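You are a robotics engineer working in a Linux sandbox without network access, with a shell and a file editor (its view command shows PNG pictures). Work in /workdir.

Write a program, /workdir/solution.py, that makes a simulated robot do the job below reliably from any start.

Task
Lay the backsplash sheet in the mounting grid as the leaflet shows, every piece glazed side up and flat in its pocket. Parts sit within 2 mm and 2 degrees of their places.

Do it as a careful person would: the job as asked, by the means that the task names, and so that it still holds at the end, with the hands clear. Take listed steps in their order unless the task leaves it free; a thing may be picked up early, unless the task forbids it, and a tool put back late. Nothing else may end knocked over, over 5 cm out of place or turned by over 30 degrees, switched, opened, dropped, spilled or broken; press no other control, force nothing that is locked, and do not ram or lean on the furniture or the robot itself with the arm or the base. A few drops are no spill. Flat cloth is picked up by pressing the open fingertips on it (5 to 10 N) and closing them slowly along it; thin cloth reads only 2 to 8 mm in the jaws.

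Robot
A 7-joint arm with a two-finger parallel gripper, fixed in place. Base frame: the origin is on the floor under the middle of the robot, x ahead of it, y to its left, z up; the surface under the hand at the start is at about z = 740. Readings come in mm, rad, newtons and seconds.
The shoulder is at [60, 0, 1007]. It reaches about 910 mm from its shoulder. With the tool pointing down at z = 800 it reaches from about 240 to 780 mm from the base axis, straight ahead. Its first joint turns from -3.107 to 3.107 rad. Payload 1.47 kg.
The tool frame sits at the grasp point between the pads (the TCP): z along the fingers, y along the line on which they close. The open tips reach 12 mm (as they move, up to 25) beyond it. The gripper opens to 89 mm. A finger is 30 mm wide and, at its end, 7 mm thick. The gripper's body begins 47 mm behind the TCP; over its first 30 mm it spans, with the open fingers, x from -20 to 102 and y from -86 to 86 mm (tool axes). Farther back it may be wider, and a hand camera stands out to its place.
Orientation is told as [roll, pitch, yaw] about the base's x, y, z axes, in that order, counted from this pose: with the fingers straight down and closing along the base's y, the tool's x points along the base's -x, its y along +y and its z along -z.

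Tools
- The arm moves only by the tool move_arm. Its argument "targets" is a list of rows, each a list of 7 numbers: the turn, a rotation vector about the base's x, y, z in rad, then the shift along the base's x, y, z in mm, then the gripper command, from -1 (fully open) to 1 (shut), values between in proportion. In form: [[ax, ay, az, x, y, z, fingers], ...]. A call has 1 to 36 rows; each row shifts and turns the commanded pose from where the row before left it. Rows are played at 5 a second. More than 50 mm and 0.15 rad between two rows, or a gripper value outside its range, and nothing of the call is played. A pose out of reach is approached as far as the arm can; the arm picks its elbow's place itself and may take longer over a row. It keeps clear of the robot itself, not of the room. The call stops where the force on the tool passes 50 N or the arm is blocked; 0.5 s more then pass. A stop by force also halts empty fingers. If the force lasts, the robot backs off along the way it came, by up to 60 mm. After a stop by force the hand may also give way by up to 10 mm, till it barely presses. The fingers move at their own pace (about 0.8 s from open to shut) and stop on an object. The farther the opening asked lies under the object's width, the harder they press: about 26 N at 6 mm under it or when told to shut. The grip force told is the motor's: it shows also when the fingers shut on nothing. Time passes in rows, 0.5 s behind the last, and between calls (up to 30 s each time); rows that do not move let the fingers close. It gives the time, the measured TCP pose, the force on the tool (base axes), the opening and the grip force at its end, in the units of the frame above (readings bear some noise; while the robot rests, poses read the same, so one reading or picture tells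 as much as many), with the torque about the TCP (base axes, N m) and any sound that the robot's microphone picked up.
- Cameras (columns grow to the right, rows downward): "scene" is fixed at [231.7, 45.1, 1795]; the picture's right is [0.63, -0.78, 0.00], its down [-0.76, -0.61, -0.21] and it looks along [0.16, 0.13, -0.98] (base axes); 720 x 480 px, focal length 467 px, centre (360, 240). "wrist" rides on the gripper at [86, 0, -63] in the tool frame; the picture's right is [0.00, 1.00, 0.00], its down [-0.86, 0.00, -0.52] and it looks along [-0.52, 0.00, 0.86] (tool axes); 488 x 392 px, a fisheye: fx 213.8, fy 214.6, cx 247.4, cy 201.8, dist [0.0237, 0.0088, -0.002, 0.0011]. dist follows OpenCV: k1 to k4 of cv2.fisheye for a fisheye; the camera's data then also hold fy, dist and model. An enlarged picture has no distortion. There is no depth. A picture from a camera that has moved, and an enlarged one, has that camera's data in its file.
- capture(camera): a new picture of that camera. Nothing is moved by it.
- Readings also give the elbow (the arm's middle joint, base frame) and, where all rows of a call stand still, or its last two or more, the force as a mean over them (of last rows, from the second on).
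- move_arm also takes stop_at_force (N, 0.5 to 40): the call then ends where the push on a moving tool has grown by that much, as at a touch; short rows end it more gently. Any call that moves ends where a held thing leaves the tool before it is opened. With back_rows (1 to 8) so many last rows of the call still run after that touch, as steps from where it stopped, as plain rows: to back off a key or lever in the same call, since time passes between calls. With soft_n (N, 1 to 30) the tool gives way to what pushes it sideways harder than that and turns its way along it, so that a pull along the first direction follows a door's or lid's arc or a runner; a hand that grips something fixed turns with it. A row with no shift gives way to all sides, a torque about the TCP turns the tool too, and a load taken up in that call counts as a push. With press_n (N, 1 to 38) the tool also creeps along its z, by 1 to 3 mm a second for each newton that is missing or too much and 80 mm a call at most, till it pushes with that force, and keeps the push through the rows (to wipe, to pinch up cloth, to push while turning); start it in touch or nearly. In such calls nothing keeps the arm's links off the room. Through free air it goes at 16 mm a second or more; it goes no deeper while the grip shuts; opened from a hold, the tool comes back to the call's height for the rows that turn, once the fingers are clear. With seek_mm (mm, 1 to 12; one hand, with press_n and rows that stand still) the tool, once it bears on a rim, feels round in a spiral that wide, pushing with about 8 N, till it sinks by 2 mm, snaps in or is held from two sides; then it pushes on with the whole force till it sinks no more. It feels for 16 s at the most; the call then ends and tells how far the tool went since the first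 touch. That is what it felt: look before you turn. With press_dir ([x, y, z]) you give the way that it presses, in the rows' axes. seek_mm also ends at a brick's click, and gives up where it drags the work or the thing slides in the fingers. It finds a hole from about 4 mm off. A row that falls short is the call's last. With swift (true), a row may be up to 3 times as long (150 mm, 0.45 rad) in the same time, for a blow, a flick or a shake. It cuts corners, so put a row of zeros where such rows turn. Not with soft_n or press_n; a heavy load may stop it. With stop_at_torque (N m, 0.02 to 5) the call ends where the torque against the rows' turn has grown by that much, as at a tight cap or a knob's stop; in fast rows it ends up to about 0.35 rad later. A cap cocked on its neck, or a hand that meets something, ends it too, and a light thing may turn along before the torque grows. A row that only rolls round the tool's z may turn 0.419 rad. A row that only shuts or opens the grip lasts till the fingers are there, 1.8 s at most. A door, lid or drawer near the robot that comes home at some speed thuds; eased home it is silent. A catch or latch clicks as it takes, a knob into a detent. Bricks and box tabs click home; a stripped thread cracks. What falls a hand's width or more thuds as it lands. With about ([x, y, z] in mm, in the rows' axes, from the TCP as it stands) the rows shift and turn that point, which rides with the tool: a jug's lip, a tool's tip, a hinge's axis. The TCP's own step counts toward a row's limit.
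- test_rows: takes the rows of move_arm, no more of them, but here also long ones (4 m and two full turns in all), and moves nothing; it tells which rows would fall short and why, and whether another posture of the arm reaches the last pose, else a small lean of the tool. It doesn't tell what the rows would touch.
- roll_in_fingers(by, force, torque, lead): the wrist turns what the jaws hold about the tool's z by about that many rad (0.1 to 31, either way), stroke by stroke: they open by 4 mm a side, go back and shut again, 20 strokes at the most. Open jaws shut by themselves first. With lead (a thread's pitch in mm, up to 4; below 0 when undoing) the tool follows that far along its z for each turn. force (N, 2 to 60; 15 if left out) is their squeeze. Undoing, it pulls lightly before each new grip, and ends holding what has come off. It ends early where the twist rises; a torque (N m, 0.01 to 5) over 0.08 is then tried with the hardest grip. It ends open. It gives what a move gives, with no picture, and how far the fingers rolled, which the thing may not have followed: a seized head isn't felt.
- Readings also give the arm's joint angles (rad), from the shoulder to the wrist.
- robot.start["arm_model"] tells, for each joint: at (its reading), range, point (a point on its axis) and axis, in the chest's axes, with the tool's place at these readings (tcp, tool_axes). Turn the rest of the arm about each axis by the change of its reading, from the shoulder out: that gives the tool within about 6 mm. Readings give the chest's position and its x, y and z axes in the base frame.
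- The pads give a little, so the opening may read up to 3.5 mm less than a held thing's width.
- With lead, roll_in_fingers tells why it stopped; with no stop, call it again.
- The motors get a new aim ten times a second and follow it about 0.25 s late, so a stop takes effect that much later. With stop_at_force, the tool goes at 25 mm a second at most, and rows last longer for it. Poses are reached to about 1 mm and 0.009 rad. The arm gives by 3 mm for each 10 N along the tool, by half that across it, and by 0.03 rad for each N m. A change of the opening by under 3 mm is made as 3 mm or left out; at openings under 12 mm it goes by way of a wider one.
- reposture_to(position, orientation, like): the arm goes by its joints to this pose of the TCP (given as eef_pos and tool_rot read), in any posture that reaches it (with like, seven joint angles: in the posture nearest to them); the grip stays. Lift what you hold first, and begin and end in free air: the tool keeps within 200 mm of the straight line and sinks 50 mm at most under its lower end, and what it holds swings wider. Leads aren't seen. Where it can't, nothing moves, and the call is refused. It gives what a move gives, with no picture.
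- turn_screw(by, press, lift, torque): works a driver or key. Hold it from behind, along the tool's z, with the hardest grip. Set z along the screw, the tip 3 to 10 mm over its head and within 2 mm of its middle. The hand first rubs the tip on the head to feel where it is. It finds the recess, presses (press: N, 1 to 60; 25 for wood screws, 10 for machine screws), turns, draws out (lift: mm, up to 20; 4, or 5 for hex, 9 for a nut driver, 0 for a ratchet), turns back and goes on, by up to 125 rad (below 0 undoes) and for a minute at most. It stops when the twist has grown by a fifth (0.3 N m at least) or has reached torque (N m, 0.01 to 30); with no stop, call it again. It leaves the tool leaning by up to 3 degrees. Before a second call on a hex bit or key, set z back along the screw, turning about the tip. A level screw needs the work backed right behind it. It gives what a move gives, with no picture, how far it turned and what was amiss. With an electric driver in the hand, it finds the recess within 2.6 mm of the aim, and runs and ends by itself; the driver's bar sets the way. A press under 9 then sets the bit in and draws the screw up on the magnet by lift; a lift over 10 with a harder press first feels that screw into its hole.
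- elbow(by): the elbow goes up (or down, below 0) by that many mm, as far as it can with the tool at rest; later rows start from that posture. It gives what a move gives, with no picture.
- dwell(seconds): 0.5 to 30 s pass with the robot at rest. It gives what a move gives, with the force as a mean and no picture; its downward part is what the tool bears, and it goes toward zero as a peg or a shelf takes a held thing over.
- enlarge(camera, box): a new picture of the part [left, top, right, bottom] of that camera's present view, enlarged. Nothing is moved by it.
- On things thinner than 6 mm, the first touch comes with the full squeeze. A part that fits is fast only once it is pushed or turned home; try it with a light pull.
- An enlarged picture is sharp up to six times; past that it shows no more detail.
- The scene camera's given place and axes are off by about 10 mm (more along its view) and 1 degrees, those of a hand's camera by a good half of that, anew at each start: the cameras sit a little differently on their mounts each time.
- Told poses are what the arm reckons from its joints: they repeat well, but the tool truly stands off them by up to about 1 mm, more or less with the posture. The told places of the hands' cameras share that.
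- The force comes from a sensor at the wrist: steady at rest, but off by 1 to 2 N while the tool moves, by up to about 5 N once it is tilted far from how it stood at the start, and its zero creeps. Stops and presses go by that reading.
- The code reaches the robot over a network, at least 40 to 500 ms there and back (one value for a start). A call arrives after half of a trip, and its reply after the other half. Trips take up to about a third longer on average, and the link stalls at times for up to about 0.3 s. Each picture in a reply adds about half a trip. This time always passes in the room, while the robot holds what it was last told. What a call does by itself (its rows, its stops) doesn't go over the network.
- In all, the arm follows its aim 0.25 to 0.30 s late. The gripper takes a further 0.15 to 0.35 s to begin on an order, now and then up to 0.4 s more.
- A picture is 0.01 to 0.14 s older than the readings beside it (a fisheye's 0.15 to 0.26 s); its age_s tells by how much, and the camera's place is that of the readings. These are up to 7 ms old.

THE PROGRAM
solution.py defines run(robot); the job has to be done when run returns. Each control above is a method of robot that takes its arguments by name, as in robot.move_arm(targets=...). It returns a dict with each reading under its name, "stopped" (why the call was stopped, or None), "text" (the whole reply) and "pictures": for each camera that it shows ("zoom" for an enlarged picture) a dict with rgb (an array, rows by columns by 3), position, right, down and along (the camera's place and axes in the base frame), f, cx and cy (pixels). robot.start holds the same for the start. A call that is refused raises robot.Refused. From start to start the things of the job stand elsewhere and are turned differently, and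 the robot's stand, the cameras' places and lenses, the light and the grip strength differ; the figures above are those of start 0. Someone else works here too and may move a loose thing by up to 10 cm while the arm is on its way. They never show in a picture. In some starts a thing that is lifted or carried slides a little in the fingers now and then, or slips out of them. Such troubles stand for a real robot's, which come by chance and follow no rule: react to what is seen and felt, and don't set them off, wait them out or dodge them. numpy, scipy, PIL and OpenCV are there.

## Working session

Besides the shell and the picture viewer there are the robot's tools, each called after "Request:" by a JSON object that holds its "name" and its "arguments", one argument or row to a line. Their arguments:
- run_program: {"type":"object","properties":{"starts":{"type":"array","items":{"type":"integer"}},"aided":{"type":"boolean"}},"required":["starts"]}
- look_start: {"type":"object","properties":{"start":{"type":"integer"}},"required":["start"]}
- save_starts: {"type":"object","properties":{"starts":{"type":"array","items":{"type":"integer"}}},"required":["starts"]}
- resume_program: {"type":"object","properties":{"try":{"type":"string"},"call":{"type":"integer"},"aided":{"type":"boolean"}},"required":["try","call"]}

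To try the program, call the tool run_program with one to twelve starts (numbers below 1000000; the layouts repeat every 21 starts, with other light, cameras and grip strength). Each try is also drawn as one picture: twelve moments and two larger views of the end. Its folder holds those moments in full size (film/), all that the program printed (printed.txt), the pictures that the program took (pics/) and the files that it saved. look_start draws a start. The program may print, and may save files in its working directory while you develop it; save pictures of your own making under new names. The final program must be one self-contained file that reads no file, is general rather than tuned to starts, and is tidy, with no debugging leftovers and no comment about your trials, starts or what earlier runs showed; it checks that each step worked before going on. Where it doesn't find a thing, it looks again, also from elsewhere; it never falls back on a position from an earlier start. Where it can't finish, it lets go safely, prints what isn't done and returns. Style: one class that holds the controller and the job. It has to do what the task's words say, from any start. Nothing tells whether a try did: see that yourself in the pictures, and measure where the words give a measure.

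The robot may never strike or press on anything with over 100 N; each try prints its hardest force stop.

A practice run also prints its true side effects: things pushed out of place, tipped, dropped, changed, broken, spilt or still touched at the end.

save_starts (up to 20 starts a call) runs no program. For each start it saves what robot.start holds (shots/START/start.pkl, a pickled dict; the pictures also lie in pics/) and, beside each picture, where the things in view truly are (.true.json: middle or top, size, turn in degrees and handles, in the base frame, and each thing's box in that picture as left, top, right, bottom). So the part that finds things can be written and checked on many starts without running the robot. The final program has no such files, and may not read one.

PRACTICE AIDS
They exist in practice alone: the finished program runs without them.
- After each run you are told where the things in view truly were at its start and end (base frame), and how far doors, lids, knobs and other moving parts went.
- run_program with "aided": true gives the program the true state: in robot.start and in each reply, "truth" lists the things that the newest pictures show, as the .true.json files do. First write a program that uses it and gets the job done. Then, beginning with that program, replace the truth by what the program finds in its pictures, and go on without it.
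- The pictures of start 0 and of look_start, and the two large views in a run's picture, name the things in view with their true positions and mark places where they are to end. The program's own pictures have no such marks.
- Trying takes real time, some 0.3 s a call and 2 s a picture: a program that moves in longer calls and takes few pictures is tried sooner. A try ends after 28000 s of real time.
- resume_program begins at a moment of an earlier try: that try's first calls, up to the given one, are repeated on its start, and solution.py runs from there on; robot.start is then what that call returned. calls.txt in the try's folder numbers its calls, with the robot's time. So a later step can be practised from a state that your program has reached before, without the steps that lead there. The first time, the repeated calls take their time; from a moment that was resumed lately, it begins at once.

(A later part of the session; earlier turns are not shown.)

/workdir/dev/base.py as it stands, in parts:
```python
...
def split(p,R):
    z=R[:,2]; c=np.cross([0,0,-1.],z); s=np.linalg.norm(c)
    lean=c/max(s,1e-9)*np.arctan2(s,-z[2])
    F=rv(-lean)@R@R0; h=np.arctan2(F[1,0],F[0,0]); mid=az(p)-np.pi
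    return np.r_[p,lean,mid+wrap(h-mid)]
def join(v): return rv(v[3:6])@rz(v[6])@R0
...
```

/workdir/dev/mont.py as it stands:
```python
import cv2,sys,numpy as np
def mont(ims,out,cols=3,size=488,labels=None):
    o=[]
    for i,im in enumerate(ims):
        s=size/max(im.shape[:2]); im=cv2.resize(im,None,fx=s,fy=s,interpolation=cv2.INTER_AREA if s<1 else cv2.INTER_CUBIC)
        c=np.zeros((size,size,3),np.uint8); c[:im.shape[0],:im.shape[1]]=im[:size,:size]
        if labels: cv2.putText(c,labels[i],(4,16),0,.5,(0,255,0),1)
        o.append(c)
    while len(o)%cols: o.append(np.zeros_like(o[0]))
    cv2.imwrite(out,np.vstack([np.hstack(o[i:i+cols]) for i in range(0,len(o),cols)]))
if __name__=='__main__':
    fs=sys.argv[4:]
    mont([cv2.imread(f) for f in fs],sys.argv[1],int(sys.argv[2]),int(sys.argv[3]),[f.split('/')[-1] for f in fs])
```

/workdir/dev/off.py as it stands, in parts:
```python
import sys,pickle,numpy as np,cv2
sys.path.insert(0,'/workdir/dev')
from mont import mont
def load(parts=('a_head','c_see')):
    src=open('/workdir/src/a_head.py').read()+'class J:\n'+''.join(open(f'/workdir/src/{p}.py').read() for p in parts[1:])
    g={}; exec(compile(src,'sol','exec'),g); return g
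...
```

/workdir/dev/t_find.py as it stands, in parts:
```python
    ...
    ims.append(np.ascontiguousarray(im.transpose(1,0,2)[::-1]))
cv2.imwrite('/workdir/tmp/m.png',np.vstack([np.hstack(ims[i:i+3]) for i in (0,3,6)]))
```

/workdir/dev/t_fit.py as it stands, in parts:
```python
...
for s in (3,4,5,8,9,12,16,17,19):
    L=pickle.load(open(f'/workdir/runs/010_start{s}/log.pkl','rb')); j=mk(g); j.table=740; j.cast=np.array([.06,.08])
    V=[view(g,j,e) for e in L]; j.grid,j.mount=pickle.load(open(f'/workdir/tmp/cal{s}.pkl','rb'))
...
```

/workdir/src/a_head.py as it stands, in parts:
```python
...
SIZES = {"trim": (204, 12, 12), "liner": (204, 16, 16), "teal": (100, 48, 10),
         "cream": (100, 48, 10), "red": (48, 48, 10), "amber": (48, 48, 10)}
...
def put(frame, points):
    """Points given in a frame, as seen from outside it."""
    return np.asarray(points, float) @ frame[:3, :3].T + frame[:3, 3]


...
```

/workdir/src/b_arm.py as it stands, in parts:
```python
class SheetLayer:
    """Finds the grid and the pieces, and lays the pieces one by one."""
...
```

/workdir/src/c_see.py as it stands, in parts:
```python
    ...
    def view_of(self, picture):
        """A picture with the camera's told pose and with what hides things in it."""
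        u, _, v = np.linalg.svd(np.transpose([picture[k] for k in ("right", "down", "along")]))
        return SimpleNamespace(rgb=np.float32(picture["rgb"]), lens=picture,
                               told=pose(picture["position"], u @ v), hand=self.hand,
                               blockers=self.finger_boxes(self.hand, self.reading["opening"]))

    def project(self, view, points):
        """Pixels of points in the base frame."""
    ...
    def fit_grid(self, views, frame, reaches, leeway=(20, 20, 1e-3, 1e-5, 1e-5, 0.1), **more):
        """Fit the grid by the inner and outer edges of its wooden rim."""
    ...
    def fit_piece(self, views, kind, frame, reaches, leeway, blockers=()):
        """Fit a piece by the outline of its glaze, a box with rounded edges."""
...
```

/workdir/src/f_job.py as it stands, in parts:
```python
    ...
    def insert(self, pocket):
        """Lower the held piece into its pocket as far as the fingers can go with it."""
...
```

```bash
        span = min(np.linalg.norm(wrist), UPPER_ARM + FOREARM - 1)
        elbow = np.arccos((UPPER_ARM ** 2 + FOREARM ** 2 - span ** 2) / (2 * UPPER_ARM * FOREARM))
        rise = np.arccos((UPPER_ARM ** 2 + span ** 2 - FOREARM ** 2) / (2 * UPPER_ARM * span))
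        second = np.arctan2(np.hypot(*wrist[:2]), wrist[2]) - rise - 0.177
        fourth = np.pi + 0.4 - elbow
        sixth = np.pi - second - fourth - np.arcsin(heading(ahead) @ hand[:3, 2])
        self.reading = self.robot.reposture_to(
            position=hand[:3, 3].tolist(),
            orientation=Rotation.from_matrix(hand[:3, :3] @ TOOL_DOWN).as_euler("xyz").tolist(),
            like=np.array([ahead, second, 0, fourth, 0, sixth, self.twist(hand)]).tolist())
        self.aim = self.hand if self.reading["stopped"] else hand

    def load(self):
        """Points on the held piece, in the tool frame."""
        if self.held is None:
            return np.zeros((0, 3))
        return put(self.held.in_hand, self.footprint(self.held.kind, 25))

    def lifted(self, hand, height):
        """The pose raised until the fingers and their load are at a height; drawn in if need be."""
        lowest = put(hand, np.vstack([self.finger_points(self.jaws), self.load()]))[:, 2].min()
        hand = moved(hand, Z * max(height - lowest, 0))
        inward = -heading(bearing(hand[:3, 3]))
        for _ in range(20):
            if np.linalg.norm(self.wrist_centre(hand)) > UPPER_ARM + FOREARM - 2:
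                hand = moved(hand, inward * 4)
        return hand

    def travel(self, goal, **options):
        """Go over everything that lies on the table and round the leaflet to a pose."""
        load, stride = self.load(), 30.0 if self.held else 45.0
        if self.held:
            swept = [put(hand, load) for hand in [self.aim] + self.between(self.aim, goal, 15.0)]
            height = self.ground(np.vstack(swept), self.boxes(), 30).max() + 8
        else:
            height = self.table + 55
        start, end = self.lifted(self.aim, height), self.lifted(goal, height)
        middle = (self.unposed(start) + self.unposed(end)) / 2
        middle = self.posed(middle[:3], middle[3], middle[4:])
        inward = -heading(bearing(middle[:3, 3]))
        routes = [[start, end]]
        routes += [[start, moved(middle, inward * way), end] for way in (40, -40, 80, -80)]
        routes += [[start, moved(start, inward * way), moved(end, inward * way), end]
                   for way in (40, 80, 130)]
        for route in routes:
            route = [self.lifted(hand, height) for hand in route]
            path = [hand for a, b in zip(route, route[1:]) for hand in self.between(a, b, stride)]
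            if all(np.hypot(*hand[:2, 3]) > 250 and self.clears_leaflet(hand, self.jaws, load, 2.0)
                   for hand in path):
                break
        else:
            raise RuntimeError("no way round the leaflet")
        stations = route + [goal]
        distinct = [b for a, b in zip([self.aim] + stations, stations)
                    if np.abs(a - b).max() > 1e-3]
        self.go(*(distinct or [goal]), stride=stride, **options)

    def settle(self, goal, tolerance, radius):
        """Come down on a pose, again with a corrected aim until the joints stick close to it.

        The tolerance holds for points up to a radius from the TCP.
        """
        aim = goal
        for _ in range(5):
            self.go(aim @ pose(-Z * 5), aim, stride=5.0, stop_at_force=6)
            miss = offset(self.hand, goal)
            if max(np.linalg.norm(miss[:3]), np.linalg.norm(miss[3:]) * radius) < tolerance:
                break
            aim = nudged(aim, miss * 0.8)

    def touch(self, distance, force=2.0):
        """Move straight down until something is felt; returns whether it was."""
        return not self.follow(moved(self.aim, -Z * distance), stride=1.0, rest=0,
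                               stop_at_force=force)

    def capture(self):
        return self.view_of(self.robot.capture(camera="wrist")["pictures"]["wrist"])

    def close_up(self, points):
        """An enlarged picture that takes in some points."""
        wide = SimpleNamespace(told=self.hand @ self.camera, lens=self.first_view.lens)
        pixels, size = self.project(wide, points), self.first_view.rgb.shape[1::-1]
        low = np.clip(pixels.min(0), 0, np.subtract(size, 40))
        high = np.clip(pixels.max(0), low + 40, size)
        reply = self.robot.enlarge(camera="wrist", box=[int(v) for v in (*low, *high)])
        return self.view_of(reply["pictures"]["zoom"])

    def viewpoint(self, points, height, facing=None, aside=0.0):
        """A tool pose from which the camera looks down on some points from a height."""
        middle = points.mean(0)
        ahead = bearing(middle)
        facings = [ahead + angle for angle in (0, 0.8, -0.8, 1.6, -1.6)]
        for back in (0, 30, 60, 100, 150):
            for angle in ([] if facing is None else [facing]) + facings:
                for lean in (0.0, 0.1, 0.2, 0.3):
                    hand = self.posed(np.zeros(3), angle, lean * heading(ahead - np.pi / 2))
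                    behind = max(0, ((points - middle) @ heading(angle)).max() - 0.25 * height)
                    eye = (middle + Z * height + behind * heading(angle) - back * heading(ahead)
                           + aside * heading(angle + np.pi / 2))
                    hand = moved(hand, eye - put(hand, self.camera[:3, 3]))
                    if self.within_reach(hand) and self.clears_leaflet(hand, self.jaws,
                                                                       self.load(), 8.0):
                        return hand
        raise RuntimeError("no place to look from")

EOF
cat > src/e_plan.py <<'EOF'
    # ------------------------------------------------------------------ what lies where

    def boxes(self, but=None):
        """Everything that lies on the table, as (pose, size)."""
        pieces = [(piece.frame, SIZES[piece.kind]) for piece in self.loose if piece is not but]
        return self.boards + [self.grid_box()] + self.laid_boxes() + pieces

    def laid_boxes(self):
        return [(self.grid @ p.place, SIZES[p.kind]) for p in self.pockets if p.filled]

    def ground(self, points, boxes, margin=0.0):
        """The height of what lies under points, or within a margin of there."""
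        height = np.full(len(points), self.table)
        for frame, size in boxes:
            normal = frame[:3, 2]
            rise = (size[2] / 2 - (points - frame[:3, 3]) @ normal) / normal[2]
            local = (points + np.outer(rise, Z) - frame[:3, 3]) @ frame[:3, :2]
            over = np.all(np.abs(local) < np.divide(size[:2], 2) + margin, 1)
            top = np.minimum(points[:, 2] + rise, put(frame, corners(size))[:, 2].max())
            height[over] = np.maximum(height, top)[over]
        return height

    def headroom(self, points, boxes, margin):
        return (points[:, 2] - self.ground(points, boxes, margin)).min()

    @staticmethod
    def footprint(kind, spacing):
        """Points over a piece's underside, in its own frame."""
        length, width, height = SIZES[kind]
        return lattice(*[np.linspace(-side / 2, side / 2, int(side / spacing) + 2)
                         for side in (length, width)], [-height / 2])

    def resting(self, kind, frame, boxes):
        """How a piece seen at this place must lie: as low as what is under it allows."""
        local = self.footprint(kind, 4)
        flat = level(*frame[:3, 3], yaw_of(frame))
        under = self.ground(put(flat, local), boxes, -1.0)
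        middle, *slope = linprog([1, 0, 0], -np.c_[np.ones(len(local)), local[:, :2]], -under,
                                 bounds=[(None, None), (-0.5, 0.5), (-0.5, 0.5)]).x
        flat[2, 3] = middle + SIZES[kind][2] / 2
        return flat @ pose(axes=turn([np.arctan(slope[1]), -np.arctan(slope[0]), 0]))

    # ------------------------------------------------------------------ planning

    @staticmethod
    def spins(kind):
        """The turns that leave a piece looking the same."""
        length, width, _ = SIZES[kind]
        return [level(0, 0, 0, angle)
                for angle in np.arange(0, 6.28, np.pi / 2 if length == width else np.pi)]

    def grips(self, kind, pitches):
        """Ways to hold a piece across its width, as (cost, tool pose in its frame)."""
        length, width, height = SIZES[kind]
        options = []
        for pitch in pitches:
            depth = GRIP_DEPTH.get(kind, TILE_GRIP) - 6 * abs(pitch)
            for share in (0, 0.1, -0.1, 0.2, -0.2):
                shift = share * min(length, 150)
                tool = (pose((shift, 0, height / 2 - depth), TOOL_DOWN @ turn(Y * pitch))
                        @ pose(-Z * self.tip(width)))
                options += [(20 * abs(pitch) + abs(shift) / 8, spin @ tool)
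                            for spin in self.spins(kind)]
        return sorted(options, key=lambda option: option[0])

    def can_take(self, kind, hand, boxes):
        """Whether the open jaws can come down to a pose."""
        opening = SIZES[kind][1] + JAW_PLAY
        if tilt_of(hand) > 0.6 or not self.within_reach(hand):
            return False
        way = [hand @ pose(-Z * back) for back in (0, 8, 25)]
        fingers = np.vstack([put(at, self.finger_points(opening)) for at in way])
        return (self.within_reach(way[-1], 1.0) and self.headroom(fingers, boxes, 2.0) > 0.8
                and all(self.clears_leaflet(at, opening) for at in way))

    def placing(self, kind, in_hand, place):
        """The best way to bring a held piece to a place, as (cost, piece's pose), or None.

        Far out the hand has to lean, and the piece goes in with one long edge first.
        """
        opening, load = SIZES[kind][1] + JAW_PLAY, put(in_hand, self.footprint(kind, 25))
        grip = inverse(in_hand)
        along = X if abs(grip[0, 0]) > abs(grip[1, 0]) else Y
        for roll in np.arange(0, 0.26, 0.025):
            options = []
            for spin in self.spins(kind):
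                for side in {roll, -roll}:
                    frame = place @ spin @ pose(axes=turn(along * side))
                    hand = frame @ grip
                    if self.within_reach(hand, 2.0) and self.clears_leaflet(hand, opening, load):
                        options.append((40 * roll + 0.3 * abs(self.twist(hand)), frame))
            if options:
                return min(options, key=lambda option: option[0])
        return None

    def plan_grip(self, piece, frame, pitches, pocket=None):
        """The best tool pose, in the piece's frame, to take it from a pose (and lay it); or None."""
        boxes, best, least = self.boxes(piece), None, np.inf
        for cost, grip in self.grips(piece.kind, pitches):
            if cost < least and self.can_take(piece.kind, frame @ grip, boxes):
                cost += 0.3 * abs(self.twist(frame @ grip))
                if pocket:
                    way = self.placing(piece.kind, inverse(grip), self.grid @ pocket.place)
                    cost += way[0] if way else np.inf
                if cost < least:
                    best, least = grip, cost
        return best

    def on_table(self, point):
        """Whether a point is surely over the table: among the things on it, or just beside them."""
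        things = np.vstack([put(frame, corners(size)) for frame, size in self.boxes()])
        things = np.vstack([things, *(things + 30 * self.grid[:3, :3] @ way for way in (X, Y, -X))])
        hull = cv2.convexHull(np.float32(things[:, :2]))
        return cv2.pointPolygonTest(hull, (float(point[0]), float(point[1])), True) > 15

    def lies_well(self, piece, frame, boxes):
        """The piece's pose lying flat and free at this place, or None if it can't be had there."""
        points = put(frame, self.footprint(piece.kind, 10))
        support = self.ground(points, boxes, 4.0).max()
        carried = np.mean(self.ground(points, boxes) > support - 0.5)
        if support > self.table + BOARD_SIZE[2] + 1 or carried < 0.85:
            return None
        frame = level(*frame[:2, 3], support + SIZES[piece.kind][2] / 2, yaw_of(frame))
        grips = [grip for cost, grip in self.grips(piece.kind, [0]) if cost == 0]
        fits = any(self.can_take(piece.kind, frame @ grip, boxes)
                   and self.within_reach(frame @ grip, 14.0) for grip in grips)
        return frame if fits and self.on_table(frame[:3, 3]) else None

    def plan_slide(self, piece):
        """The nearest good place that a piece can be slid to without climbing anything, or None."""
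        boxes, points = self.boxes(piece), put(piece.frame, self.footprint(piece.kind, 6))
        start = self.ground(points, boxes, 1.0).max()
        ways = [(heading(angle), start) for angle in np.radians(np.arange(0, 360, 10))]
        for distance in range(6, 190, 6):
            margin = min(distance / 6, 4.0)
            ahead = [(way, height, self.ground(points + way * distance, boxes, margin).max())
                     for way, height in ways]
            ways = [(way, now) for way, before, now in ahead if now < before + 1]
            for way, _ in ways:
                goal = self.lies_well(piece, moved(piece.frame, way * distance), boxes)
                if goal is not None:
                    return goal
        return None

    def plan_press(self, kind, frame, spot, shift):
        """A pose for the shut fingers to press on a spot of a piece and carry it by a shift."""
        point = put(frame, spot)
        ahead, normal = bearing(point), frame[:3, 2]
        ends = lattice((-14, 14), (-6, 6), [self.tip(0)])
        for lean in np.arange(0, 0.7, 0.05):
            for angle in (0, np.pi / 2, -np.pi / 2, 0.8, -0.8):
                hand = self.posed(np.zeros(3), ahead + angle, lean * heading(ahead - np.pi / 2))
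                tips = put(hand, ends)
                share = np.exp(-(tips @ normal - (tips @ normal).min()))
                hand = moved(hand, point - share @ tips / share.sum())
                way = [moved(hand, by) for by in (Z * 20, -Z * 4, shift, shift - Z * 12)]
                if all(self.within_reach(at, 6.0) and self.clears_leaflet(at, 0) for at in way):
                    return hand
        raise RuntimeError(f"can't reach the {kind} piece")

EOF
cat > src/f_job.py <<'EOF'
    # ------------------------------------------------------------------ getting to know the bench

    def grid_outline(self, margin=20):
        return put(self.grid, corners((GRID_SIZE[0] + 2 * margin, GRID_SIZE[1] + 2 * margin, 0)))

    def overlook(self, point, facing, height):
        """Move the camera high over a point, tipped up so that it looks nearly straight down."""
        hand = self.posed(np.zeros(3), facing, 0.2 * heading(facing - np.pi / 2))
        eye = np.r_[point[:2], self.table + height]
        hand = moved(hand, eye - put(hand, self.camera[:3, 3]))
        return self.lifted(hand, 0)

    def search_grid(self):
        """Look round from high up until the grid is seen from right above it."""
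        ahead = bearing(self.hand[:3, 3])
        for swing in (0, 0.6, -0.6, 1.2, -1.2):
            point = SHOULDER + 540 * heading(ahead + swing)
            for _ in range(3):
                self.reposture(self.overlook(point, bearing(point), 440))
                view = self.capture()
                self.measure_cast(view)
                self.grid = self.spot_grid(view)
                if self.grid is None:
                    break
                if np.linalg.norm(self.grid[:2, 3] - point[:2]) < 120:
                    return
                point = self.grid[:3, 3]
        raise RuntimeError("the mounting grid isn't to be seen")

    def calibrate(self):
        """Find how the camera sits on the hand, from views of the grid with the hand turned."""
        leeway = [5, 5, 8, 0.012, 0.012, 0.012]
        facing, views = yaw_of(self.grid) + np.pi / 2, []
        self.mount = np.eye(4)
        for x, angle, height in ((0, 0, 380), (70, 1.5, 330), (-70, 0, 330), (-20, -1.5, 330),
                                 (0, -0.7, 330)):
            self.go(self.overlook(put(self.grid, (x, -10, 0)), facing + angle, height), rest=2)
            views.append(self.close_up(self.grid_outline(30)))
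            self.grid, agreement = self.fit_grid(views, self.grid, (24, 12, 5, 3, 2),
                                                 mount_leeway=leeway)
            if agreement < 0.7:
                return None
        return views

    def feel_table(self):
        """Touch the floor of a wide pocket to learn the height of the table."""
        self.jaws = 0.0
        for _ in range(3):
            spot = put(self.grid, (0, -40, self.tip(0)))
            self.travel(self.posed(spot + Z * 30, yaw_of(self.grid)), rest=2)
            if self.track_grid() and self.follow(moved(self.aim, -Z * 22), stop_at_force=4):
                felt = self.touch(14)
                floor = self.hand[2, 3] - self.tip(0)
                self.go(moved(self.aim, Z * 30), rest=2)
                if felt and self.track_grid():
                    return floor - GRID_SIZE[2]
            self.refind_grid()
        raise RuntimeError("the grid's floor couldn't be felt")

    def prepare(self):
        for _ in range(3):
            self.search_grid()
            views = self.calibrate()
            if views:
                break
        else:
            raise RuntimeError("the camera couldn't be calibrated on the grid")
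        seen_at = self.grid
        self.survey()
        error = self.feel_table() - self.table
        self.table += error
        self.fit_grid(views, moved(seen_at, Z * error), (3, 2),
                      mount_leeway=[5, 5, 8, 0.012, 0.012, 0.012])
        self.grid = moved(self.grid, Z * error)
        self.boards = [(moved(frame, Z * error), size) for frame, size in self.boards]
        for piece in self.loose:
            piece.frame = moved(piece.frame, Z * error)
        if np.linalg.norm(self.grid[:2, 3] - seen_at[:2, 3]) > 5:
            self.survey()

    def track_grid(self, view=None, reaches=(5, 2.5, 1.5)):
        """Refine the grid's pose from where the hand is; returns whether the grid is still there."""
        blockers = self.boxes()[len(self.boards) + 1:]
        if self.held:
            blockers.append((self.hand @ self.held.in_hand, np.add(SIZES[self.held.kind], 4)))
        frame, agreement = self.fit_grid([view or self.capture()], self.grid, reaches,
                                         (3, 3, 1e-3, 1e-5, 1e-5, 0.02), blockers=blockers)
        self.debug = (offset(self.grid, frame), agreement)
        if agreement > 0.55:
            self.grid = frame
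        return agreement > 0.55

    def refind_grid(self):
        """Look for the grid where it may have been moved to, from higher and higher up."""
        last = self.grid
        for height in (190, 260, 370):
            self.travel(self.viewpoint(put(last, corners((100, 100, 0))), height), rest=2)
            view = self.capture()
            self.grid = self.spot_grid(view)
            if self.grid is not None and self.track_grid(view, (12, 5, 2.5, 1.5)):
                return
            self.grid = last
        raise RuntimeError("the grid isn't where it was")

    def survey(self, shift=np.zeros(3)):
        """Look over the bench from three places and note the leaflet, boards and loose pieces."""
        facing, views = yaw_of(self.grid) + np.pi / 2, []
        xs = (300, 0, -300) if put(inverse(self.grid), self.hand[:3, 3])[0] > 0 else (-300, 0, 300)
        for x in xs:
            point = put(self.grid, shift + (x, 10, 0))
            self.travel(self.overlook(point, facing, 375), rest=2)
            span = level(*self.eye_now()[:2], self.table, facing)
            views.append(self.close_up(put(span, lattice((-290, 220), (-190, 190), [0]))))
        if not self.track_grid(views[1], (8, 4, 2.5)):
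            self.refind_grid()
        self.leaflet = self.find_leaflet(views) or self.leaflet
        self.boards = self.find_boards(views)
        self.loose = []
        for kind in SIZES:
            wanted = sum(p.kind == kind and not p.filled for p in self.pockets)
            self.loose += [SimpleNamespace(kind=kind, frame=frame)
                           for frame in self.find_pieces(views, kind, wanted)]
        fixed = self.boards + [self.grid_box()] + self.laid_boxes()
        for piece in self.loose:
            piece.frame = self.resting(piece.kind, piece.frame, fixed)

    def eye_now(self):
        return put(self.hand, self.camera[:3, 3])

    # ------------------------------------------------------------------ one piece

    def outline(self, kind, frame, margin):
        return put(frame, corners(np.add(SIZES[kind], (2 * margin, 2 * margin, 0))))

    def look_at(self, kind, frame, facing=None, aside=0.0):
        """A close picture of a piece from above."""
        height = 140 + 0.15 * SIZES[kind][0]
        self.travel(self.viewpoint(self.outline(kind, frame, 6), height, facing, aside), rest=2)
        return self.close_up(self.outline(kind, frame, 16))

    def locate(self, piece, views, reaches):
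        """Fit a loose piece; one that lies nearly flat is taken to lie flat on what is under it."""
        roll = 0.25 if SIZES[piece.kind][1] > 20 else 0.08
        frame, agreement = self.fit_piece(views, piece.kind, piece.frame, reaches,
                                          (10, 10, 6, roll, 0.25, 0.3))
        rest = self.resting(piece.kind, frame, self.boxes(piece))
        lean = np.linalg.norm(offset(rest, frame)[3:5] * SIZES[piece.kind][1::-1]) / 2
        self.debug = (offset(rest, frame), agreement)
        if tilt_of(rest) < 0.01 and lean < 3 and abs(frame[2, 3] - rest[2, 3]) < 3:
            frame, agreement = self.fit_piece(views, piece.kind, rest, (2.5, 1.5),
                                              (3, 3, 0.15, 1e-4, 1e-4, 0.05))
        if agreement < 0.45:
            raise RuntimeError(f"the {piece.kind} piece isn't where it was seen")
        piece.frame = frame

    def examine(self, piece, pocket):
        """Look closely at a loose piece; twice if it doesn't lie flat. Returns the pictures."""
        grip = self.plan_grip(piece, piece.frame, [0], pocket)
        facing = None if grip is None else self.unposed(piece.frame @ grip)[3]
        self.jaws = SIZES[piece.kind][1] + JAW_PLAY
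        views = [self.look_at(piece.kind, piece.frame, facing)]
        self.locate(piece, views, (12, 6, 3, 1.5))
        if tilt_of(piece.frame) > 0.01:
            facing = self.unposed(self.hand)[3]
            downhill = np.sign(piece.frame[:3, 2] @ heading(facing + np.pi / 2))
            views.append(self.look_at(piece.kind, piece.frame, facing, 55 * downhill))
            self.locate(piece, views, (6, 3, 1.5))
        return views

    def slide(self, kind, frame, spot, *shifts):
        """Press on a spot of a piece with the shut fingers and carry it along the surface."""
        hand = self.plan_press(kind, frame, spot, shifts[-1])
        self.jaws = 0.0
        self.travel(moved(hand, Z * 18))
        self.go(moved(hand, Z * 5), stop_at_force=5)
        if not self.touch(12):
            raise RuntimeError(f"the {kind} piece wasn't felt")
        start = self.aim
        self.follow(start, rest=2, press_n=4, press_dir=[0, 0, -1])
        start = self.aim
        self.follow(*(moved(start, shift) for shift in shifts), stride=4.0, press_n=4,
                    press_dir=[0, 0, -1])
        self.go(moved(self.aim, Z * 20), stride=10.0)

    def bring_near(self, piece, goal):
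        """Slide a piece to a better place, by its leading part or, if it leans, its raised part."""
        length, width, height = SIZES[piece.kind]
        shift = (goal[:3, 3] - piece.frame[:3, 3]) * (1, 1, 0)
        inset = np.maximum(np.array([length, width]) / 2 - 9, 0)
        way = unit(unit(shift) - 8 * piece.frame[:3, 2] * (1, 1, 0)) @ piece.frame[:3, :2]
        way *= min(inset / np.maximum(np.abs(way), 1e-3)) if width > 20 else 0
        if tilt_of(piece.frame) < 0.05:
            way *= 0.4
        self.slide(piece.kind, piece.frame, np.r_[way, height / 2], shift)
        piece.frame = goal

    def pick(self, piece, grip, views):
        """Take a piece after a last look at it, and lift it clear."""
        kind, width = piece.kind, SIZES[piece.kind][1]
        self.jaws = width + JAW_PLAY
        self.travel(piece.frame @ grip @ pose(-Z * 25), rest=2)
        self.locate(piece, views + [self.close_up(self.outline(kind, piece.frame, 10))],
                    (4, 2.5, 1.5))
        self.settle(piece.frame @ grip, 0.6, 20)
        self.set_jaws(max(width - 8, 0))
        if abs(self.reading["opening"] - width + 1) > 3:
            raise RuntimeError(f"the jaws missed the {kind} piece")
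        self.loose = [other for other in self.loose if other is not piece]
        self.held = piece
        piece.in_hand = self.squared(inverse(self.hand) @ piece.frame)
        self.go(moved(self.aim, Z * 6), stride=6.0)

    @staticmethod
    def squared(in_hand):
        """A piece's pose in the hand once the pads have centred it and laid its sides flat."""
        across = in_hand[:3, :2] @ np.round(in_hand[1, :2])
        result = pose(axes=turn(np.cross(across, Y)) @ in_hand[:3, :3])
        return moved(result, in_hand[:3, 3] * (1, 0, 1))

    def check_hold(self):
        """Measure how the held piece sits in the fingers, where it may have slid."""
        piece = self.held
        if self.reading["opening"] < SIZES[piece.kind][1] - 4:
            raise RuntimeError(f"the {piece.kind} piece has slipped out")
        frame = self.hand @ piece.in_hand
        view = self.close_up(self.outline(piece.kind, frame, 10))
        order = [0, 1, 2, 3, 4, 5] if abs(piece.in_hand[1, 1]) > 0.7 else [1, 0, 2, 4, 3, 5]
        found, agreement = self.fit_piece([view], piece.kind, frame, (8, 4, 2, 1.2),
                                          np.array([5, 0.4, 3, 0.004, 0.15, 0.006])[order])
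        change = offset(frame, found)
        self.debug = (change, agreement)
        if agreement < 0.4:
            return
        if np.linalg.norm(change[:3]) < 1.2 and np.linalg.norm(change[3:5]) < 0.025:
            found, _ = self.fit_piece([view], piece.kind, frame, (2, 1.2),
                                      np.array([0.3, 0.4, 0.2, 0.002, 0.004, 0.006])[order])
        piece.in_hand = inverse(self.hand) @ found

    def let_go(self):
        """Open just enough and rise off the piece, which is loose again until it is checked."""
        piece, self.held = self.held, None
        self.set_jaws(SIZES[piece.kind][1] + JAW_PLAY)
        self.go(moved(self.aim, Z * 20), stride=10.0, rest=0)
        return piece

    def hover(self, place):
        """Carry the held piece over a place; returns its pose for going in there."""
        piece = self.held
        way = self.placing(piece.kind, piece.in_hand, place)
        if way is None:
            return None
        hand = way[1] @ inverse(piece.in_hand)
        height = self.ground(put(hand, self.load()), self.boxes(), 12).max() + 6
        self.travel(self.lifted(hand, height), rest=2)
        return way[1]

    def insert(self, pocket):
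        """Lower the held piece into its pocket as far as the fingers can go with it."""
        piece = self.held
        for _ in range(4):
            if self.hover(self.grid @ pocket.place) is None:
                return False
            before = self.hand @ piece.in_hand, self.grid
            self.check_hold()
            if not self.track_grid():
                self.refind_grid()
                continue
            way = self.placing(piece.kind, piece.in_hand, self.grid @ pocket.place)
            if way is None:
                return False
            goal = way[1] @ inverse(piece.in_hand)
            if np.linalg.norm(offset(self.hand, goal)[[0, 1]]) > 15:
                continue
            fingers = np.vstack([self.finger_points(SIZES[piece.kind][1] + play)
                                 for play in (0, JAW_PLAY)])
            floor = put(goal, self.load())[:, 2].min() - self.grid[2, 3]
            spare = min(floor - 0.2, self.headroom(put(goal, fingers), self.boxes(), 0.5) - 0.5)
            ready = max(RIB_HEIGHT + 2 - floor, -spare)
            self.settle(moved(goal, Z * ready), 0.4, SIZES[piece.kind][0] / 2)
            self.debug = (offset(moved(goal, Z * ready), self.hand), floor, spare)
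            met = self.touch(ready + spare, 4.0)
            height = put(self.hand, self.load())[:, 2].min() - self.grid[2, 3]
            self.debug = (offset(goal, self.hand), met, height)
            if not met or height < RIB_HEIGHT - 1:
                return True
        return True

    def set_down(self):
        """Put the held piece on the nearest free spot of a board."""
        piece, boxes = self.held, self.boxes()
        now = self.hand @ piece.in_hand
        steps = np.arange(-100, 101, 20)
        spots = [spot for frame, _ in self.boards for spot in put(frame, lattice(steps, steps, [0]))]
        for spot in sorted(spots, key=lambda spot: np.linalg.norm(spot - now[:3, 3])):
            for angle in np.radians([0, 30, -30, 60, -60, 90]):
                place = self.lies_well(piece, level(*spot, yaw_of(now) + angle), boxes)
                if place is not None and self.hover(place) is not None:
                    self.touch(40, 3.0)
                    piece.frame = place
                    self.loose.append(self.let_go())
                    return
        raise RuntimeError(f"no free spot for the {piece.kind} piece")

    def misfit(self, pocket, view):
        """How a piece lies in its pocket in a picture: its pose, or None if it isn't there."""
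        place = self.grid @ pocket.place
        others = [(self.grid @ p.place, SIZES[p.kind]) for p in self.pockets
                  if p.filled and p is not pocket]
        frame, agreement = self.fit_piece([view], pocket.kind, place, (3, 2, 1.2),
                                          (3, 3, 3, 0.05, 0.1, 0.05), others)
        self.debug = (offset(place, frame), agreement)
        return frame if agreement > 0.45 else None

    def seated(self, pocket, frame):
        place = self.grid @ pocket.place
        points = corners(SIZES[pocket.kind])
        error = np.abs(put(inverse(place) @ frame, points) - points).max(0)
        return max(error[:2]) < 1.5 and error[2] < 2.5

    def confirm(self, pocket):
        """See that a piece lies flat in its pocket, and work it in with a fingertip if not."""
        kind = pocket.kind
        for _ in range(4):
            place = self.grid @ pocket.place
            frame = self.misfit(pocket, self.look_at(kind, place, self.unposed(self.hand)[3]))
            if frame is None:
                return False
            if self.seated(pocket, frame):
                return True
            home = (place[:3, 3] - frame[:3, 3]) * (1, 1, 0)
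            ring = [home + 1.5 * self.grid[:3, :3] @ way for way in SIDES]
            self.slide(kind, frame, Z * SIZES[kind][2] / 2, home, *ring, home)
        return False

    # ------------------------------------------------------------------ the job

    def attempt(self, pocket):
        """One go at filling a pocket, or at making a piece for it easier to take."""
        pieces = [piece for piece in self.loose if piece.kind == pocket.kind]
        if not pieces:
            raise RuntimeError(f"no loose {pocket.kind} piece is in sight")
        piece = min(pieces, key=lambda p: 1000 * tilt_of(p.frame)
                    + np.linalg.norm(p.frame[:3, 3] - SHOULDER))
        views = self.examine(piece, pocket)
        pitches = [sign * pitch for pitch in np.arange(0.07, 0.45, 0.07) for sign in (1, -1)]
        bar = SIZES[piece.kind][1] < 20
        grip = self.plan_grip(piece, piece.frame, [0] + pitches[:None if bar else 2], pocket)
        if grip is None:
            goal = self.plan_slide(piece)
            if goal is not None:
                return self.bring_near(piece, goal)
            grip = self.plan_grip(piece, piece.frame, [0] + pitches)
            if grip is None:
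                raise RuntimeError(f"the {piece.kind} piece can't be taken as it lies")
            self.pick(piece, grip, views)
            return self.set_down()
        self.pick(piece, grip, views)
        if not self.insert(pocket):
            return self.set_down()
        self.let_go()
        pocket.filled = self.confirm(pocket)
        if not pocket.filled:
            raise RuntimeError(f"the {piece.kind} piece didn't go into its pocket")

    def free_hand(self):
        """After a mishap: put down what is still held, and rise."""
        if self.held and self.reading["opening"] > SIZES[self.held.kind][1] - 4:
            try:
                self.set_down()
            except RuntimeError:
                self.touch(60, 3.0)
                self.let_go()
        self.held = None
        self.jaws = min(max(self.jaws, self.reading["opening"] + JAW_PLAY), FULL_OPENING)
        self.follow(self.aim, self.lifted(self.aim, self.table + 70))

    def fill(self, pocket):
        for number in range(8):
            if abs(self.reading["joint angles"][2]) > 0.6:
                self.go(self.lifted(self.aim, self.table + 120))
                self.reposture(self.aim)
            try:
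                self.attempt(pocket)
            except RuntimeError as trouble:
                print(f"Looking again: {trouble}")
                self.free_hand()
                self.survey(45 * heading(2.4 * number))
            if pocket.filled:
                return
        raise RuntimeError(f"a {pocket.kind} piece couldn't be laid")

    def run(self):
        try:
            self.prepare()
            for pocket in self.pockets:
                self.fill(pocket)
        except (RuntimeError, self.robot.Refused) as trouble:
            print(f"Stopped: {trouble}")
        self.free_hand()
        missing = [pocket.kind for pocket in self.pockets if not pocket.filled]
        print(f"Not laid: {', '.join(missing)}" if missing else "The sheet is laid.")


def run(robot):
    SheetLayer(robot).run()
EOF
python3 - <<'EOF'
s=open('/workdir/src/d_find.py').read()
s=s.replace("        return (frame, size) if score > 0.4 else None","        return [(frame, size)] if score > 0.4 else []")
s=s.replace('"""The standing leaflet as a leaning box, from its pale lower edge; None if not seen."""','"""The standing leaflet as a list of one leaning box, from its pale lower edge."""')
s=s.replace("        chart = self.bench_chart(views, BOARD_SIZE[2] + height, 2.0, self.leaflet)\n","""        laid = [(frame, np.add(size, 4)) for frame, size in self.laid_boxes()]
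        chart = self.bench_chart(views, BOARD_SIZE[2] + height, 2.0, self.leaflet + laid)
""")
open('/workdir/src/d_find.py','w').write(s)
EOF
cat > src/z_dev.py <<'EOF'


import pickle as _pk, traceback as _tb
np.set_printoptions(precision=2, suppress=True, linewidth=200)
_LOG = []
def _f(v):
    if isinstance(v, np.ndarray) and v.shape == (6,): return str(v * [1, 1, 1, 57.3, 57.3, 57.3])
    if isinstance(v, np.ndarray) and v.shape == (4, 4): return '%s yaw%.1f tilt%.1f' % (v[:3, 3], np.degrees(yaw_of(v)), np.degrees(tilt_of(v)))
    if isinstance(v, (tuple, list)): return ' '.join(_f(x) for x in v)
    if isinstance(v, (float, np.floating)): return '%.2f' % v
    return str(v)
_OUT = []
def _say(*a): _OUT.append(' '.join(_f(x) for x in a))
def print(*a):
    import builtins
    builtins.print(*a); _say('!!', *a)
class Dev(SheetLayer):
    debug = None
    def view_of(self, picture):
        v = super().view_of(picture); v.n = len(_LOG)
        _LOG.append(dict(pic=picture, r={k: x for k, x in self.reading.items() if k not in ('pictures', 'text', 'arm_model')}, fits=[]))
        return v
    def fit_piece(self, views, kind, frame, reaches, leeway, blockers=()):
        r = super().fit_piece(views, kind, frame, reaches, leeway, blockers)
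        _LOG[views[-1].n]['fits'].append(dict(kind=kind, views=[v.n for v in views], frame=frame, reaches=reaches, leeway=leeway, blockers=blockers, out=r, mount=self.mount, cast=self.cast))
        return r
    def fit_grid(self, views, frame, reaches, *a, **k):
        m = self.mount
        r = super().fit_grid(views, frame, reaches, *a, **k)
        _LOG[views[-1].n]['fits'].append(dict(kind='grid', views=[v.n for v in views], frame=frame, reaches=reaches, a=a, k=k, out=r, mount=self.mount, mount0=m, cast=self.cast))
        if 'mount_leeway' in k: _say('   cal', r, offset(np.eye(4), self.mount))
        return r
    def follow(self, *a, **k):
        ok = super().follow(*a, **k)
        if not ok: _say('   stop:', (self.reading['stopped'] or 'REACH')[:70], self.hand[:3, 3], np.array(self.reading['force']))
        return ok
    def settle(self, goal, *a):
        t = self.reading['time_s']; super().settle(goal, *a); _say('   settle', offset(goal, self.hand), 'dt', self.reading['time_s'] - t)
def _wrap(name, show):
    base = getattr(SheetLayer, name)
    def f(self, *a, **k):
        self.debug = None
        try: r = base(self, *a, **k)
        except RuntimeError as e:
            _say('  ', name, 'RAISED', e, self.debug, '#%d' % (len(_LOG) - 1)); raise
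        _say('  ', name, show(self, a, r), '#%d' % (len(_LOG) - 1))
        return r
    setattr(Dev, name, f)
_wrap('spot_grid', lambda s, a, r: (r, s.debug))
_wrap('feel_table', lambda s, a, r: r)
_wrap('track_grid', lambda s, a, r: s.debug)
_wrap('find_pieces', lambda s, a, r: (a[1], s.debug))
_wrap('locate', lambda s, a, r: (a[0].kind, a[0].frame, 'free-rest', s.debug))
_wrap('check_hold', lambda s, a, r: (s.debug, 'in hand', s.held.in_hand[:3, 3]))
_wrap('insert', lambda s, a, r: s.debug)
_wrap('misfit', lambda s, a, r: s.debug)
_wrap('slide', lambda s, a, r: (a[0], a[2], a[3]))
_wrap('pick', lambda s, a, r: (a[1][:3, 3], 'pitch', float(np.degrees(tilt_of(a[1]))), 'open', s.reading['opening'], s.reading['grasp_force'], s.held.in_hand[:3, 3]))
_wrap('set_down', lambda s, a, r: '')
_wrap('fill', lambda s, a, r: ('=====', a[0].kind, 't', s.reading['time_s'], np.array(s.reading['joint angles'])[[0, 2, 4, 6]]))
def run(robot):
    j = Dev(robot)
    try: j.run()
    except Exception: print(_tb.format_exc())
    _pk.dump(dict(log=_LOG, grid=j.grid, table=j.table, leaflet=j.leaflet, boards=j.boards), open('log.pkl', 'wb'))
    open('dev.txt', 'w').write('\n'.join(_OUT) + '\n')
EOF
cat > build.sh <<'EOF'
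#!/bin/bash
# build.sh [dev]  -> solution.py
cd /workdir/src
cat a_head.py b_arm.py c_see.py d_find.py e_plan.py f_job.py > ../solution.py
[ "$1" = dev ] && cat z_dev.py >> ../solution.py
python3 -m py_compile ../solution.py && wc -l ../solution.py
EOF
chmod +x build.sh; ./build.sh dev
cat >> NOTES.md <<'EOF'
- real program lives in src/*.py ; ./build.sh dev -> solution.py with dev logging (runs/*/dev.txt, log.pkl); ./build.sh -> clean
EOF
```

```text
1338 ../solution.py
```

Request:
{"name": "run_program", "arguments": {
  "starts": [0]
}}

```text
start 0: the program ran to its end; ended at 340 s after 193 calls; force stops 0; side effects: none; picture: runs/011_start0/film.png
truly, at the start (base frame, mm): tile mounting grid middle [512.0, 152.0, 748.0], turned -87.0 degrees; herringbone tile middle [396.0, 350.0, 757.0], turned -10.0 degrees; herringbone tile middle [422.0, 429.0, 757.0], turned -4.0 degrees; herringbone tile middle [483.0, 536.0, 757.0], turned 106.0 degrees; herringbone tile middle [548.0, 340.0, 757.0], turned -4.0 degrees; herringbone tile middle [387.0, -56.0, 757.0], turned -5.0 degrees; herringbone tile middle [431.0, -122.0, 757.0], turned -5.0 degrees; accent tile middle [521.0, 418.0, 757.0], turned 114.0 degrees; accent tile middle [556.0, -53.0, 757.0], turned -5.0 degrees; accent tile middle [548.0, -133.0, 757.0], turned -5.0 degrees; accent tile middle [561.0, 500.0, 757.0], turned -4.0 degrees; pencil liner middle [475.0, -189.0, 760.0], turned -5.0 degrees; brass edge trim middle [471.0, -235.0, 758.0], turned -5.0 degrees; tile board middle [488.0, 425.0, 746.0], turned -94.0 degrees
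truly, at the end (base frame, mm): tile mounting grid middle [512.0, 152.0, 748.0], turned -87.0 degrees; herringbone tile middle [396.0, 350.0, 757.0], turned -10.0 degrees; herringbone tile middle [422.0, 429.0, 757.0], turned -4.0 degrees; herringbone tile middle [483.0, 536.0, 757.0], turned 106.0 degrees; herringbone tile middle [548.0, 340.0, 757.0], turned -4.0 degrees; herringbone tile middle [387.0, -56.0, 757.0], turned -5.0 degrees; herringbone tile middle [431.0, -122.0, 757.0], turned -5.0 degrees; accent tile middle [521.0, 418.0, 757.0], turned 114.0 degrees; accent tile middle [556.0, -53.0, 757.0], turned -5.0 degrees; accent tile middle [548.0, -133.0, 757.0], turned -5.0 degrees; accent tile middle [561.0, 500.0, 757.0], turned -4.0 degrees; pencil liner middle [475.0, -189.0, 760.0], turned -5.0 degrees; brass edge trim middle [630.0, 158.0, 758.0], turned 93.0 degrees; trim board middle [480.0, -132.0, 746.0], turned -95.0 degrees
Looking again: the trim piece didn't go into its pocket
Looking again: the trim piece isn't where it was seen
Looking again: no loose trim piece is in sight
Looking again: the trim piece isn't where it was seen
Looking again: the trim piece wasn't felt
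Looking again: stopped in row 1: the held thing left the tool; the commanded pose is now the measured one
Stopped: a trim piece couldn't be laid
Not laid: trim, liner, teal, teal, teal, cream, cream, cream, red, red, amber, amber
```

```bash
cd /workdir; ls runs/011_start0; cut -c1-200 runs/011_start0/dev.txt | head -70
```

```text
calls.txt
dev.txt
film
film.png
log.pkl
pics
printed.txt
solution.py
   spot_grid [515.7 146.  752. ] yaw-87.0 tilt0.0 0.48 #1
   spot_grid [512.5 143.9 752. ] yaw-87.0 tilt0.0 0.54 #2
   cal [514.1 148.  752. ] yaw-86.8 tilt0.0 1.00 [  0.21   1.62 -10.72   0.19  -0.42  -0.15]
   cal [511.57 152.51 752.  ] yaw-86.7 tilt0.0 1.00 [ -4.21   2.48 -10.21   0.01  -0.43  -0.2 ]
   cal [512.05 152.81 752.  ] yaw-87.4 tilt0.0 0.96 [ -4.24   2.59 -10.03   0.1   -0.71   0.41]
   cal [512.29 152.31 752.  ] yaw-86.9 tilt0.0 0.95 [-3.51  3.48 -9.31  0.21 -0.56  0.02]
   cal [512.27 152.32 752.  ] yaw-86.9 tilt0.0 0.96 [-3.49  3.48 -9.3   0.22 -0.56  0.02]
   track_grid [ 0.13  0.02 -0.    0.    0.   -0.01] 1.00 #10
   find_pieces trim 0.97 #10
   find_pieces liner 0.84 #10
   find_pieces teal 0.99 0.96 0.64 #10
   find_pieces cream 0.98 0.90 0.89 #10
   find_pieces red 1.00 0.99 #10
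   find_pieces amber 0.99 0.98 #10
   track_grid [-0.55 -0.04 -0.   -0.   -0.    0.01] 1.00 #11
   stop: stopped in row 10: the force on the tool changed by as much as was ask [474.2 150.4 776.3] [ 0.1 -0.3  0.3]
   track_grid [-0.09  0.01 -0.   -0.   -0.    0.01] 0.99 #12
   feel_table 740.04 #12
   cal [512.27 152.32 752.04] yaw-86.9 tilt0.0 0.96 [-3.49  3.49 -9.34  0.22 -0.56  0.02]
   locate trim [ 471.85 -235.09  754.78] yaw-5.2 tilt2.9 free-rest [-0.   -0.   -3.26 -1.15  2.65  0.03] 0.99 #13
   locate trim [ 470.32 -235.02  757.83] yaw-5.1 tilt0.0 free-rest [-0.   -0.   -0.81 -8.63  0.34  0.03] 0.96 #14
   locate trim [ 470.39 -235.04  757.86] yaw-5.2 tilt0.0 free-rest [-0.   -0.   -1.05 -2.56  0.57  0.01] 0.81 #15
   settle [-0.3  -0.01 -0.23 -0.   -0.11 -0.09] dt 7.20
   pick [ 0.    0.   25.42] pitch 0.00 open 12.00 19.30 [ 0.35  0.   25.74] #15
   check_hold [ 0.63 -0.73 -2.24  0.02  3.24 -0.53] 0.87 in hand [ 0.98  0.73 27.99] #16
   track_grid [ 0.92 -0.06 -0.    0.    0.   -0.29] 0.72 #17
   settle [-0.19  0.21  0.12  0.2  -0.03  0.1 ] dt 8.40
   insert [ 0.84  0.47 -0.72 -0.25 -0.03 -0.01] False 0.69 #17
   misfit [0.77 0.33 1.48 0.15 1.74 0.33] 0.75 #18
   stop: stopped in row 10: the force on the tool changed by as much as was ask [630.6 152.  788.2] [-0.1 -0.4  0.3]
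   slide trim [0. 0. 6.] [-0.37  0.75 -0.  ] #18
   misfit [-2.26  1.45 -1.27  5.03 -5.67 -0.27] 0.90 #19
   stop: stopped in row 3: the force on the tool changed by as much as was aske [624.7 172.  788.1] [ 0.2 -0.2  0.1]
   slide trim [0. 0. 6.] [-1.33 -2.33  0.  ] #19
   misfit [ 1.17  0.72  0.16 -0.21  6.88  1.4 ] 0.90 #20
   stop: stopped in row 6: the force on the tool changed by as much as was aske [633.6 142.1 788.1] [ 0.  -0.2  0.2]
   slide trim [0. 0. 6.] [-0.78  1.14 -0.  ] #20
   misfit [-0.25  1.19 -0.76  2.13 -0.38  0.34] 0.83 #21
   stop: stopped in row 4: the force on the tool changed by as much as was aske [629.  159.8 788. ] [ 0.1 -0.3  0.3]
   slide trim [0. 0. 6.] [-1.17 -0.3   0.  ] #21
!! Looking again: the trim piece didn't go into its pocket
   track_grid [-0.26 -0.14 -0.    0.   -0.    0.27] 0.98 #24
   find_pieces trim 1.00 #24
   find_pieces liner 0.75 #24
   find_pieces teal 1.00 0.99 0.18 #24
   find_pieces cream 0.96 0.94 0.70 #24
   find_pieces red 1.00 1.00 #24
   find_pieces amber 0.98 0.98 #24
   locate trim [630.78 159.44 753.65] yaw-87.2 tilt3.8 free-rest [ 0.    0.   -9.4   0.1  -3.84  0.  ] 0.93 #25
   locate trim [631.97 158.05 756.89] yaw-87.2 tilt14.1 free-rest [ 0.    0.   -6.15 14.03 -0.86  0.11] 0.83 #26
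   stop: stopped in row 4: the force on the tool changed by as much as was aske [623.2 166.2 788.2] [ 0.  -0.2  0.2]
   slide trim [-0.  0.  6.] [ 23.96 135.9   -0.  ] #26
   locate RAISED the trim piece isn't where it was seen [-0. -0.  0. -0.  0.  0.] 0.00 #27
!! Looking again: the trim piece isn't where it was seen
   track_grid [-0.17 -0.05 -0.   -0.   -0.    0.04] 1.00 #30
   find_pieces trim 0.23 #30
   find_pieces liner 0.63 #30
   find_pieces teal 0.97 0.79 0.33 #30
   find_pieces cream 0.99 0.52 0.44 #30
   find_pieces red 1.00 0.99 #30
   find_pieces amber 0.22 0.00 #30
!! Looking again: no loose trim piece is in sight
   track_grid [ 0.27  0.32 -0.    0.    0.   -0.04] 1.00 #33
   find_pieces trim 0.98 #33
   find_pieces liner 0.65 #33
   find_pieces teal 0.99 0.98 0.27 #33
   find_pieces cream 0.95 0.95 0.93 #33
   find_pieces red 1.00 1.00 #33
   find_pieces amber 0.98 0.91 #33
   locate trim [630.49 157.18 760.07] yaw-86.7 tilt3.1 free-rest [ 0.    0.   -2.97 -2.17  2.15  0.04] 0.93 #34
```

```bash
cd /workdir; cat > dev/show.py <<'EOF'
import sys,pickle,glob,numpy as np,cv2
sys.path.insert(0,'/workdir/dev')
from mont import mont
def load():
    src=''.join(open(f'/workdir/src/{p}.py').read() for p in 'a_head b_arm c_see d_find e_plan f_job'.split())
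    g={}; exec(compile(src,'sol','exec'),g); return g
g=load(); globals().update({k:v for k,v in g.items() if not k.startswith('__')})
np.set_printoptions(precision=2,suppress=True,linewidth=200)
def D(v): return v*[1,1,1,57.3,57.3,57.3]
class Run:
    def __init__(s,n):
        s.dir=sorted(glob.glob(f'/workdir/runs/{int(n):03d}_*' if str(n).isdigit() else f'/workdir/runs/{n}'))[0]
        d=pickle.load(open(s.dir+'/log.pkl','rb')); s.d=d; s.L=d['log']
        j=s.j=SheetLayer.__new__(SheetLayer); j.table=d['table']; j.grid=d['grid']; j.leaflet=d['leaflet']; j.boards=d['boards']; j.loose=[]; j.held=None; j.pockets=[]
        f=[f for e in s.L for f in e['fits']][-1]; j.mount=f['mount']; j.cast=f['cast']
    def view(s,i):
        s.j.reading=s.L[i]['r']; return s.j.view_of(s.L[i]['pic'])
    def redo(s,f,**over):
        f=dict(f,**over); j=s.j; j.mount=f.get('mount0',f['mount']); j.cast=f['cast']; V=[s.view(i) for i in f['views']]
        if f['kind']=='grid': r=j.fit_grid(V,f['frame'],f['reaches'],*f['a'],**f['k'])
        else: r=j.fit_piece(V,f['kind'],f['frame'],f['reaches'],f['leeway'],f['blockers'])
        return V,r
    def draw(s,i,k=-1,size=640):
        e=s.L[i]; im=e['pic']['rgb'][...,::-1]; sc=size/im.shape[1]; im=cv2.resize(im,None,fx=sc,fy=sc,interpolation=cv2.INTER_CUBIC)
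        if not e['fits']: return im
        f=e['fits'][k]; V,(T,q)=s.redo(f); j=s.j; v=V[-1]
        for vv,rows in j.marks:
            if vv is not v or not len(rows): continue
            C=v.told@j.mount; P=put(T,rows[:,:3]); n=rows[:,3:6]@C[:3,:3].T
            miss=np.sum(n*(P-C[:3,3]),1)+rows[:,6]
            for p,m,er in zip(j.project(v,P+n*(rows[:,6]-miss)[:,None]),miss,rows[:,7]):
                cv2.circle(im,tuple(np.int32(((p+.5)*sc-.5)*16)),20,(0,255,0) if abs(m)<3.5*er else (0,0,255),-1,cv2.LINE_AA,4)
        sz=SIZES.get(f['kind'],(232,276,0)); c=np.array([[-1,-1,1],[1,-1,1],[1,1,1],[-1,1,1],[-1,-1,1]])*np.array(sz)/2
        P=np.concatenate([np.linspace(c[a],c[a+1],12) for a in range(4)])
        cv2.polylines(im,[np.int32(np.clip((j.project(v,put(T,P))+.5)*sc-.5,-1e4,1e4)*16)],False,(255,0,255),1,cv2.LINE_AA,4)
        return im
if __name__=='__main__':
    R=Run(sys.argv[1]); ids=sys.argv[4:]; size=int(sys.argv[3])
    ims=[R.L[int(i[:-1])]['pic']['rgb'][...,::-1].copy() if i.endswith('r') else R.draw(int(i),size=size) for i in ids]
    mont(ims,'/workdir/tmp/m.png',int(sys.argv[2]),size,ids)
EOF
python3 dev/show.py 11 3 600 13 15 16 17 18 19
```

```text
(no output)
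```

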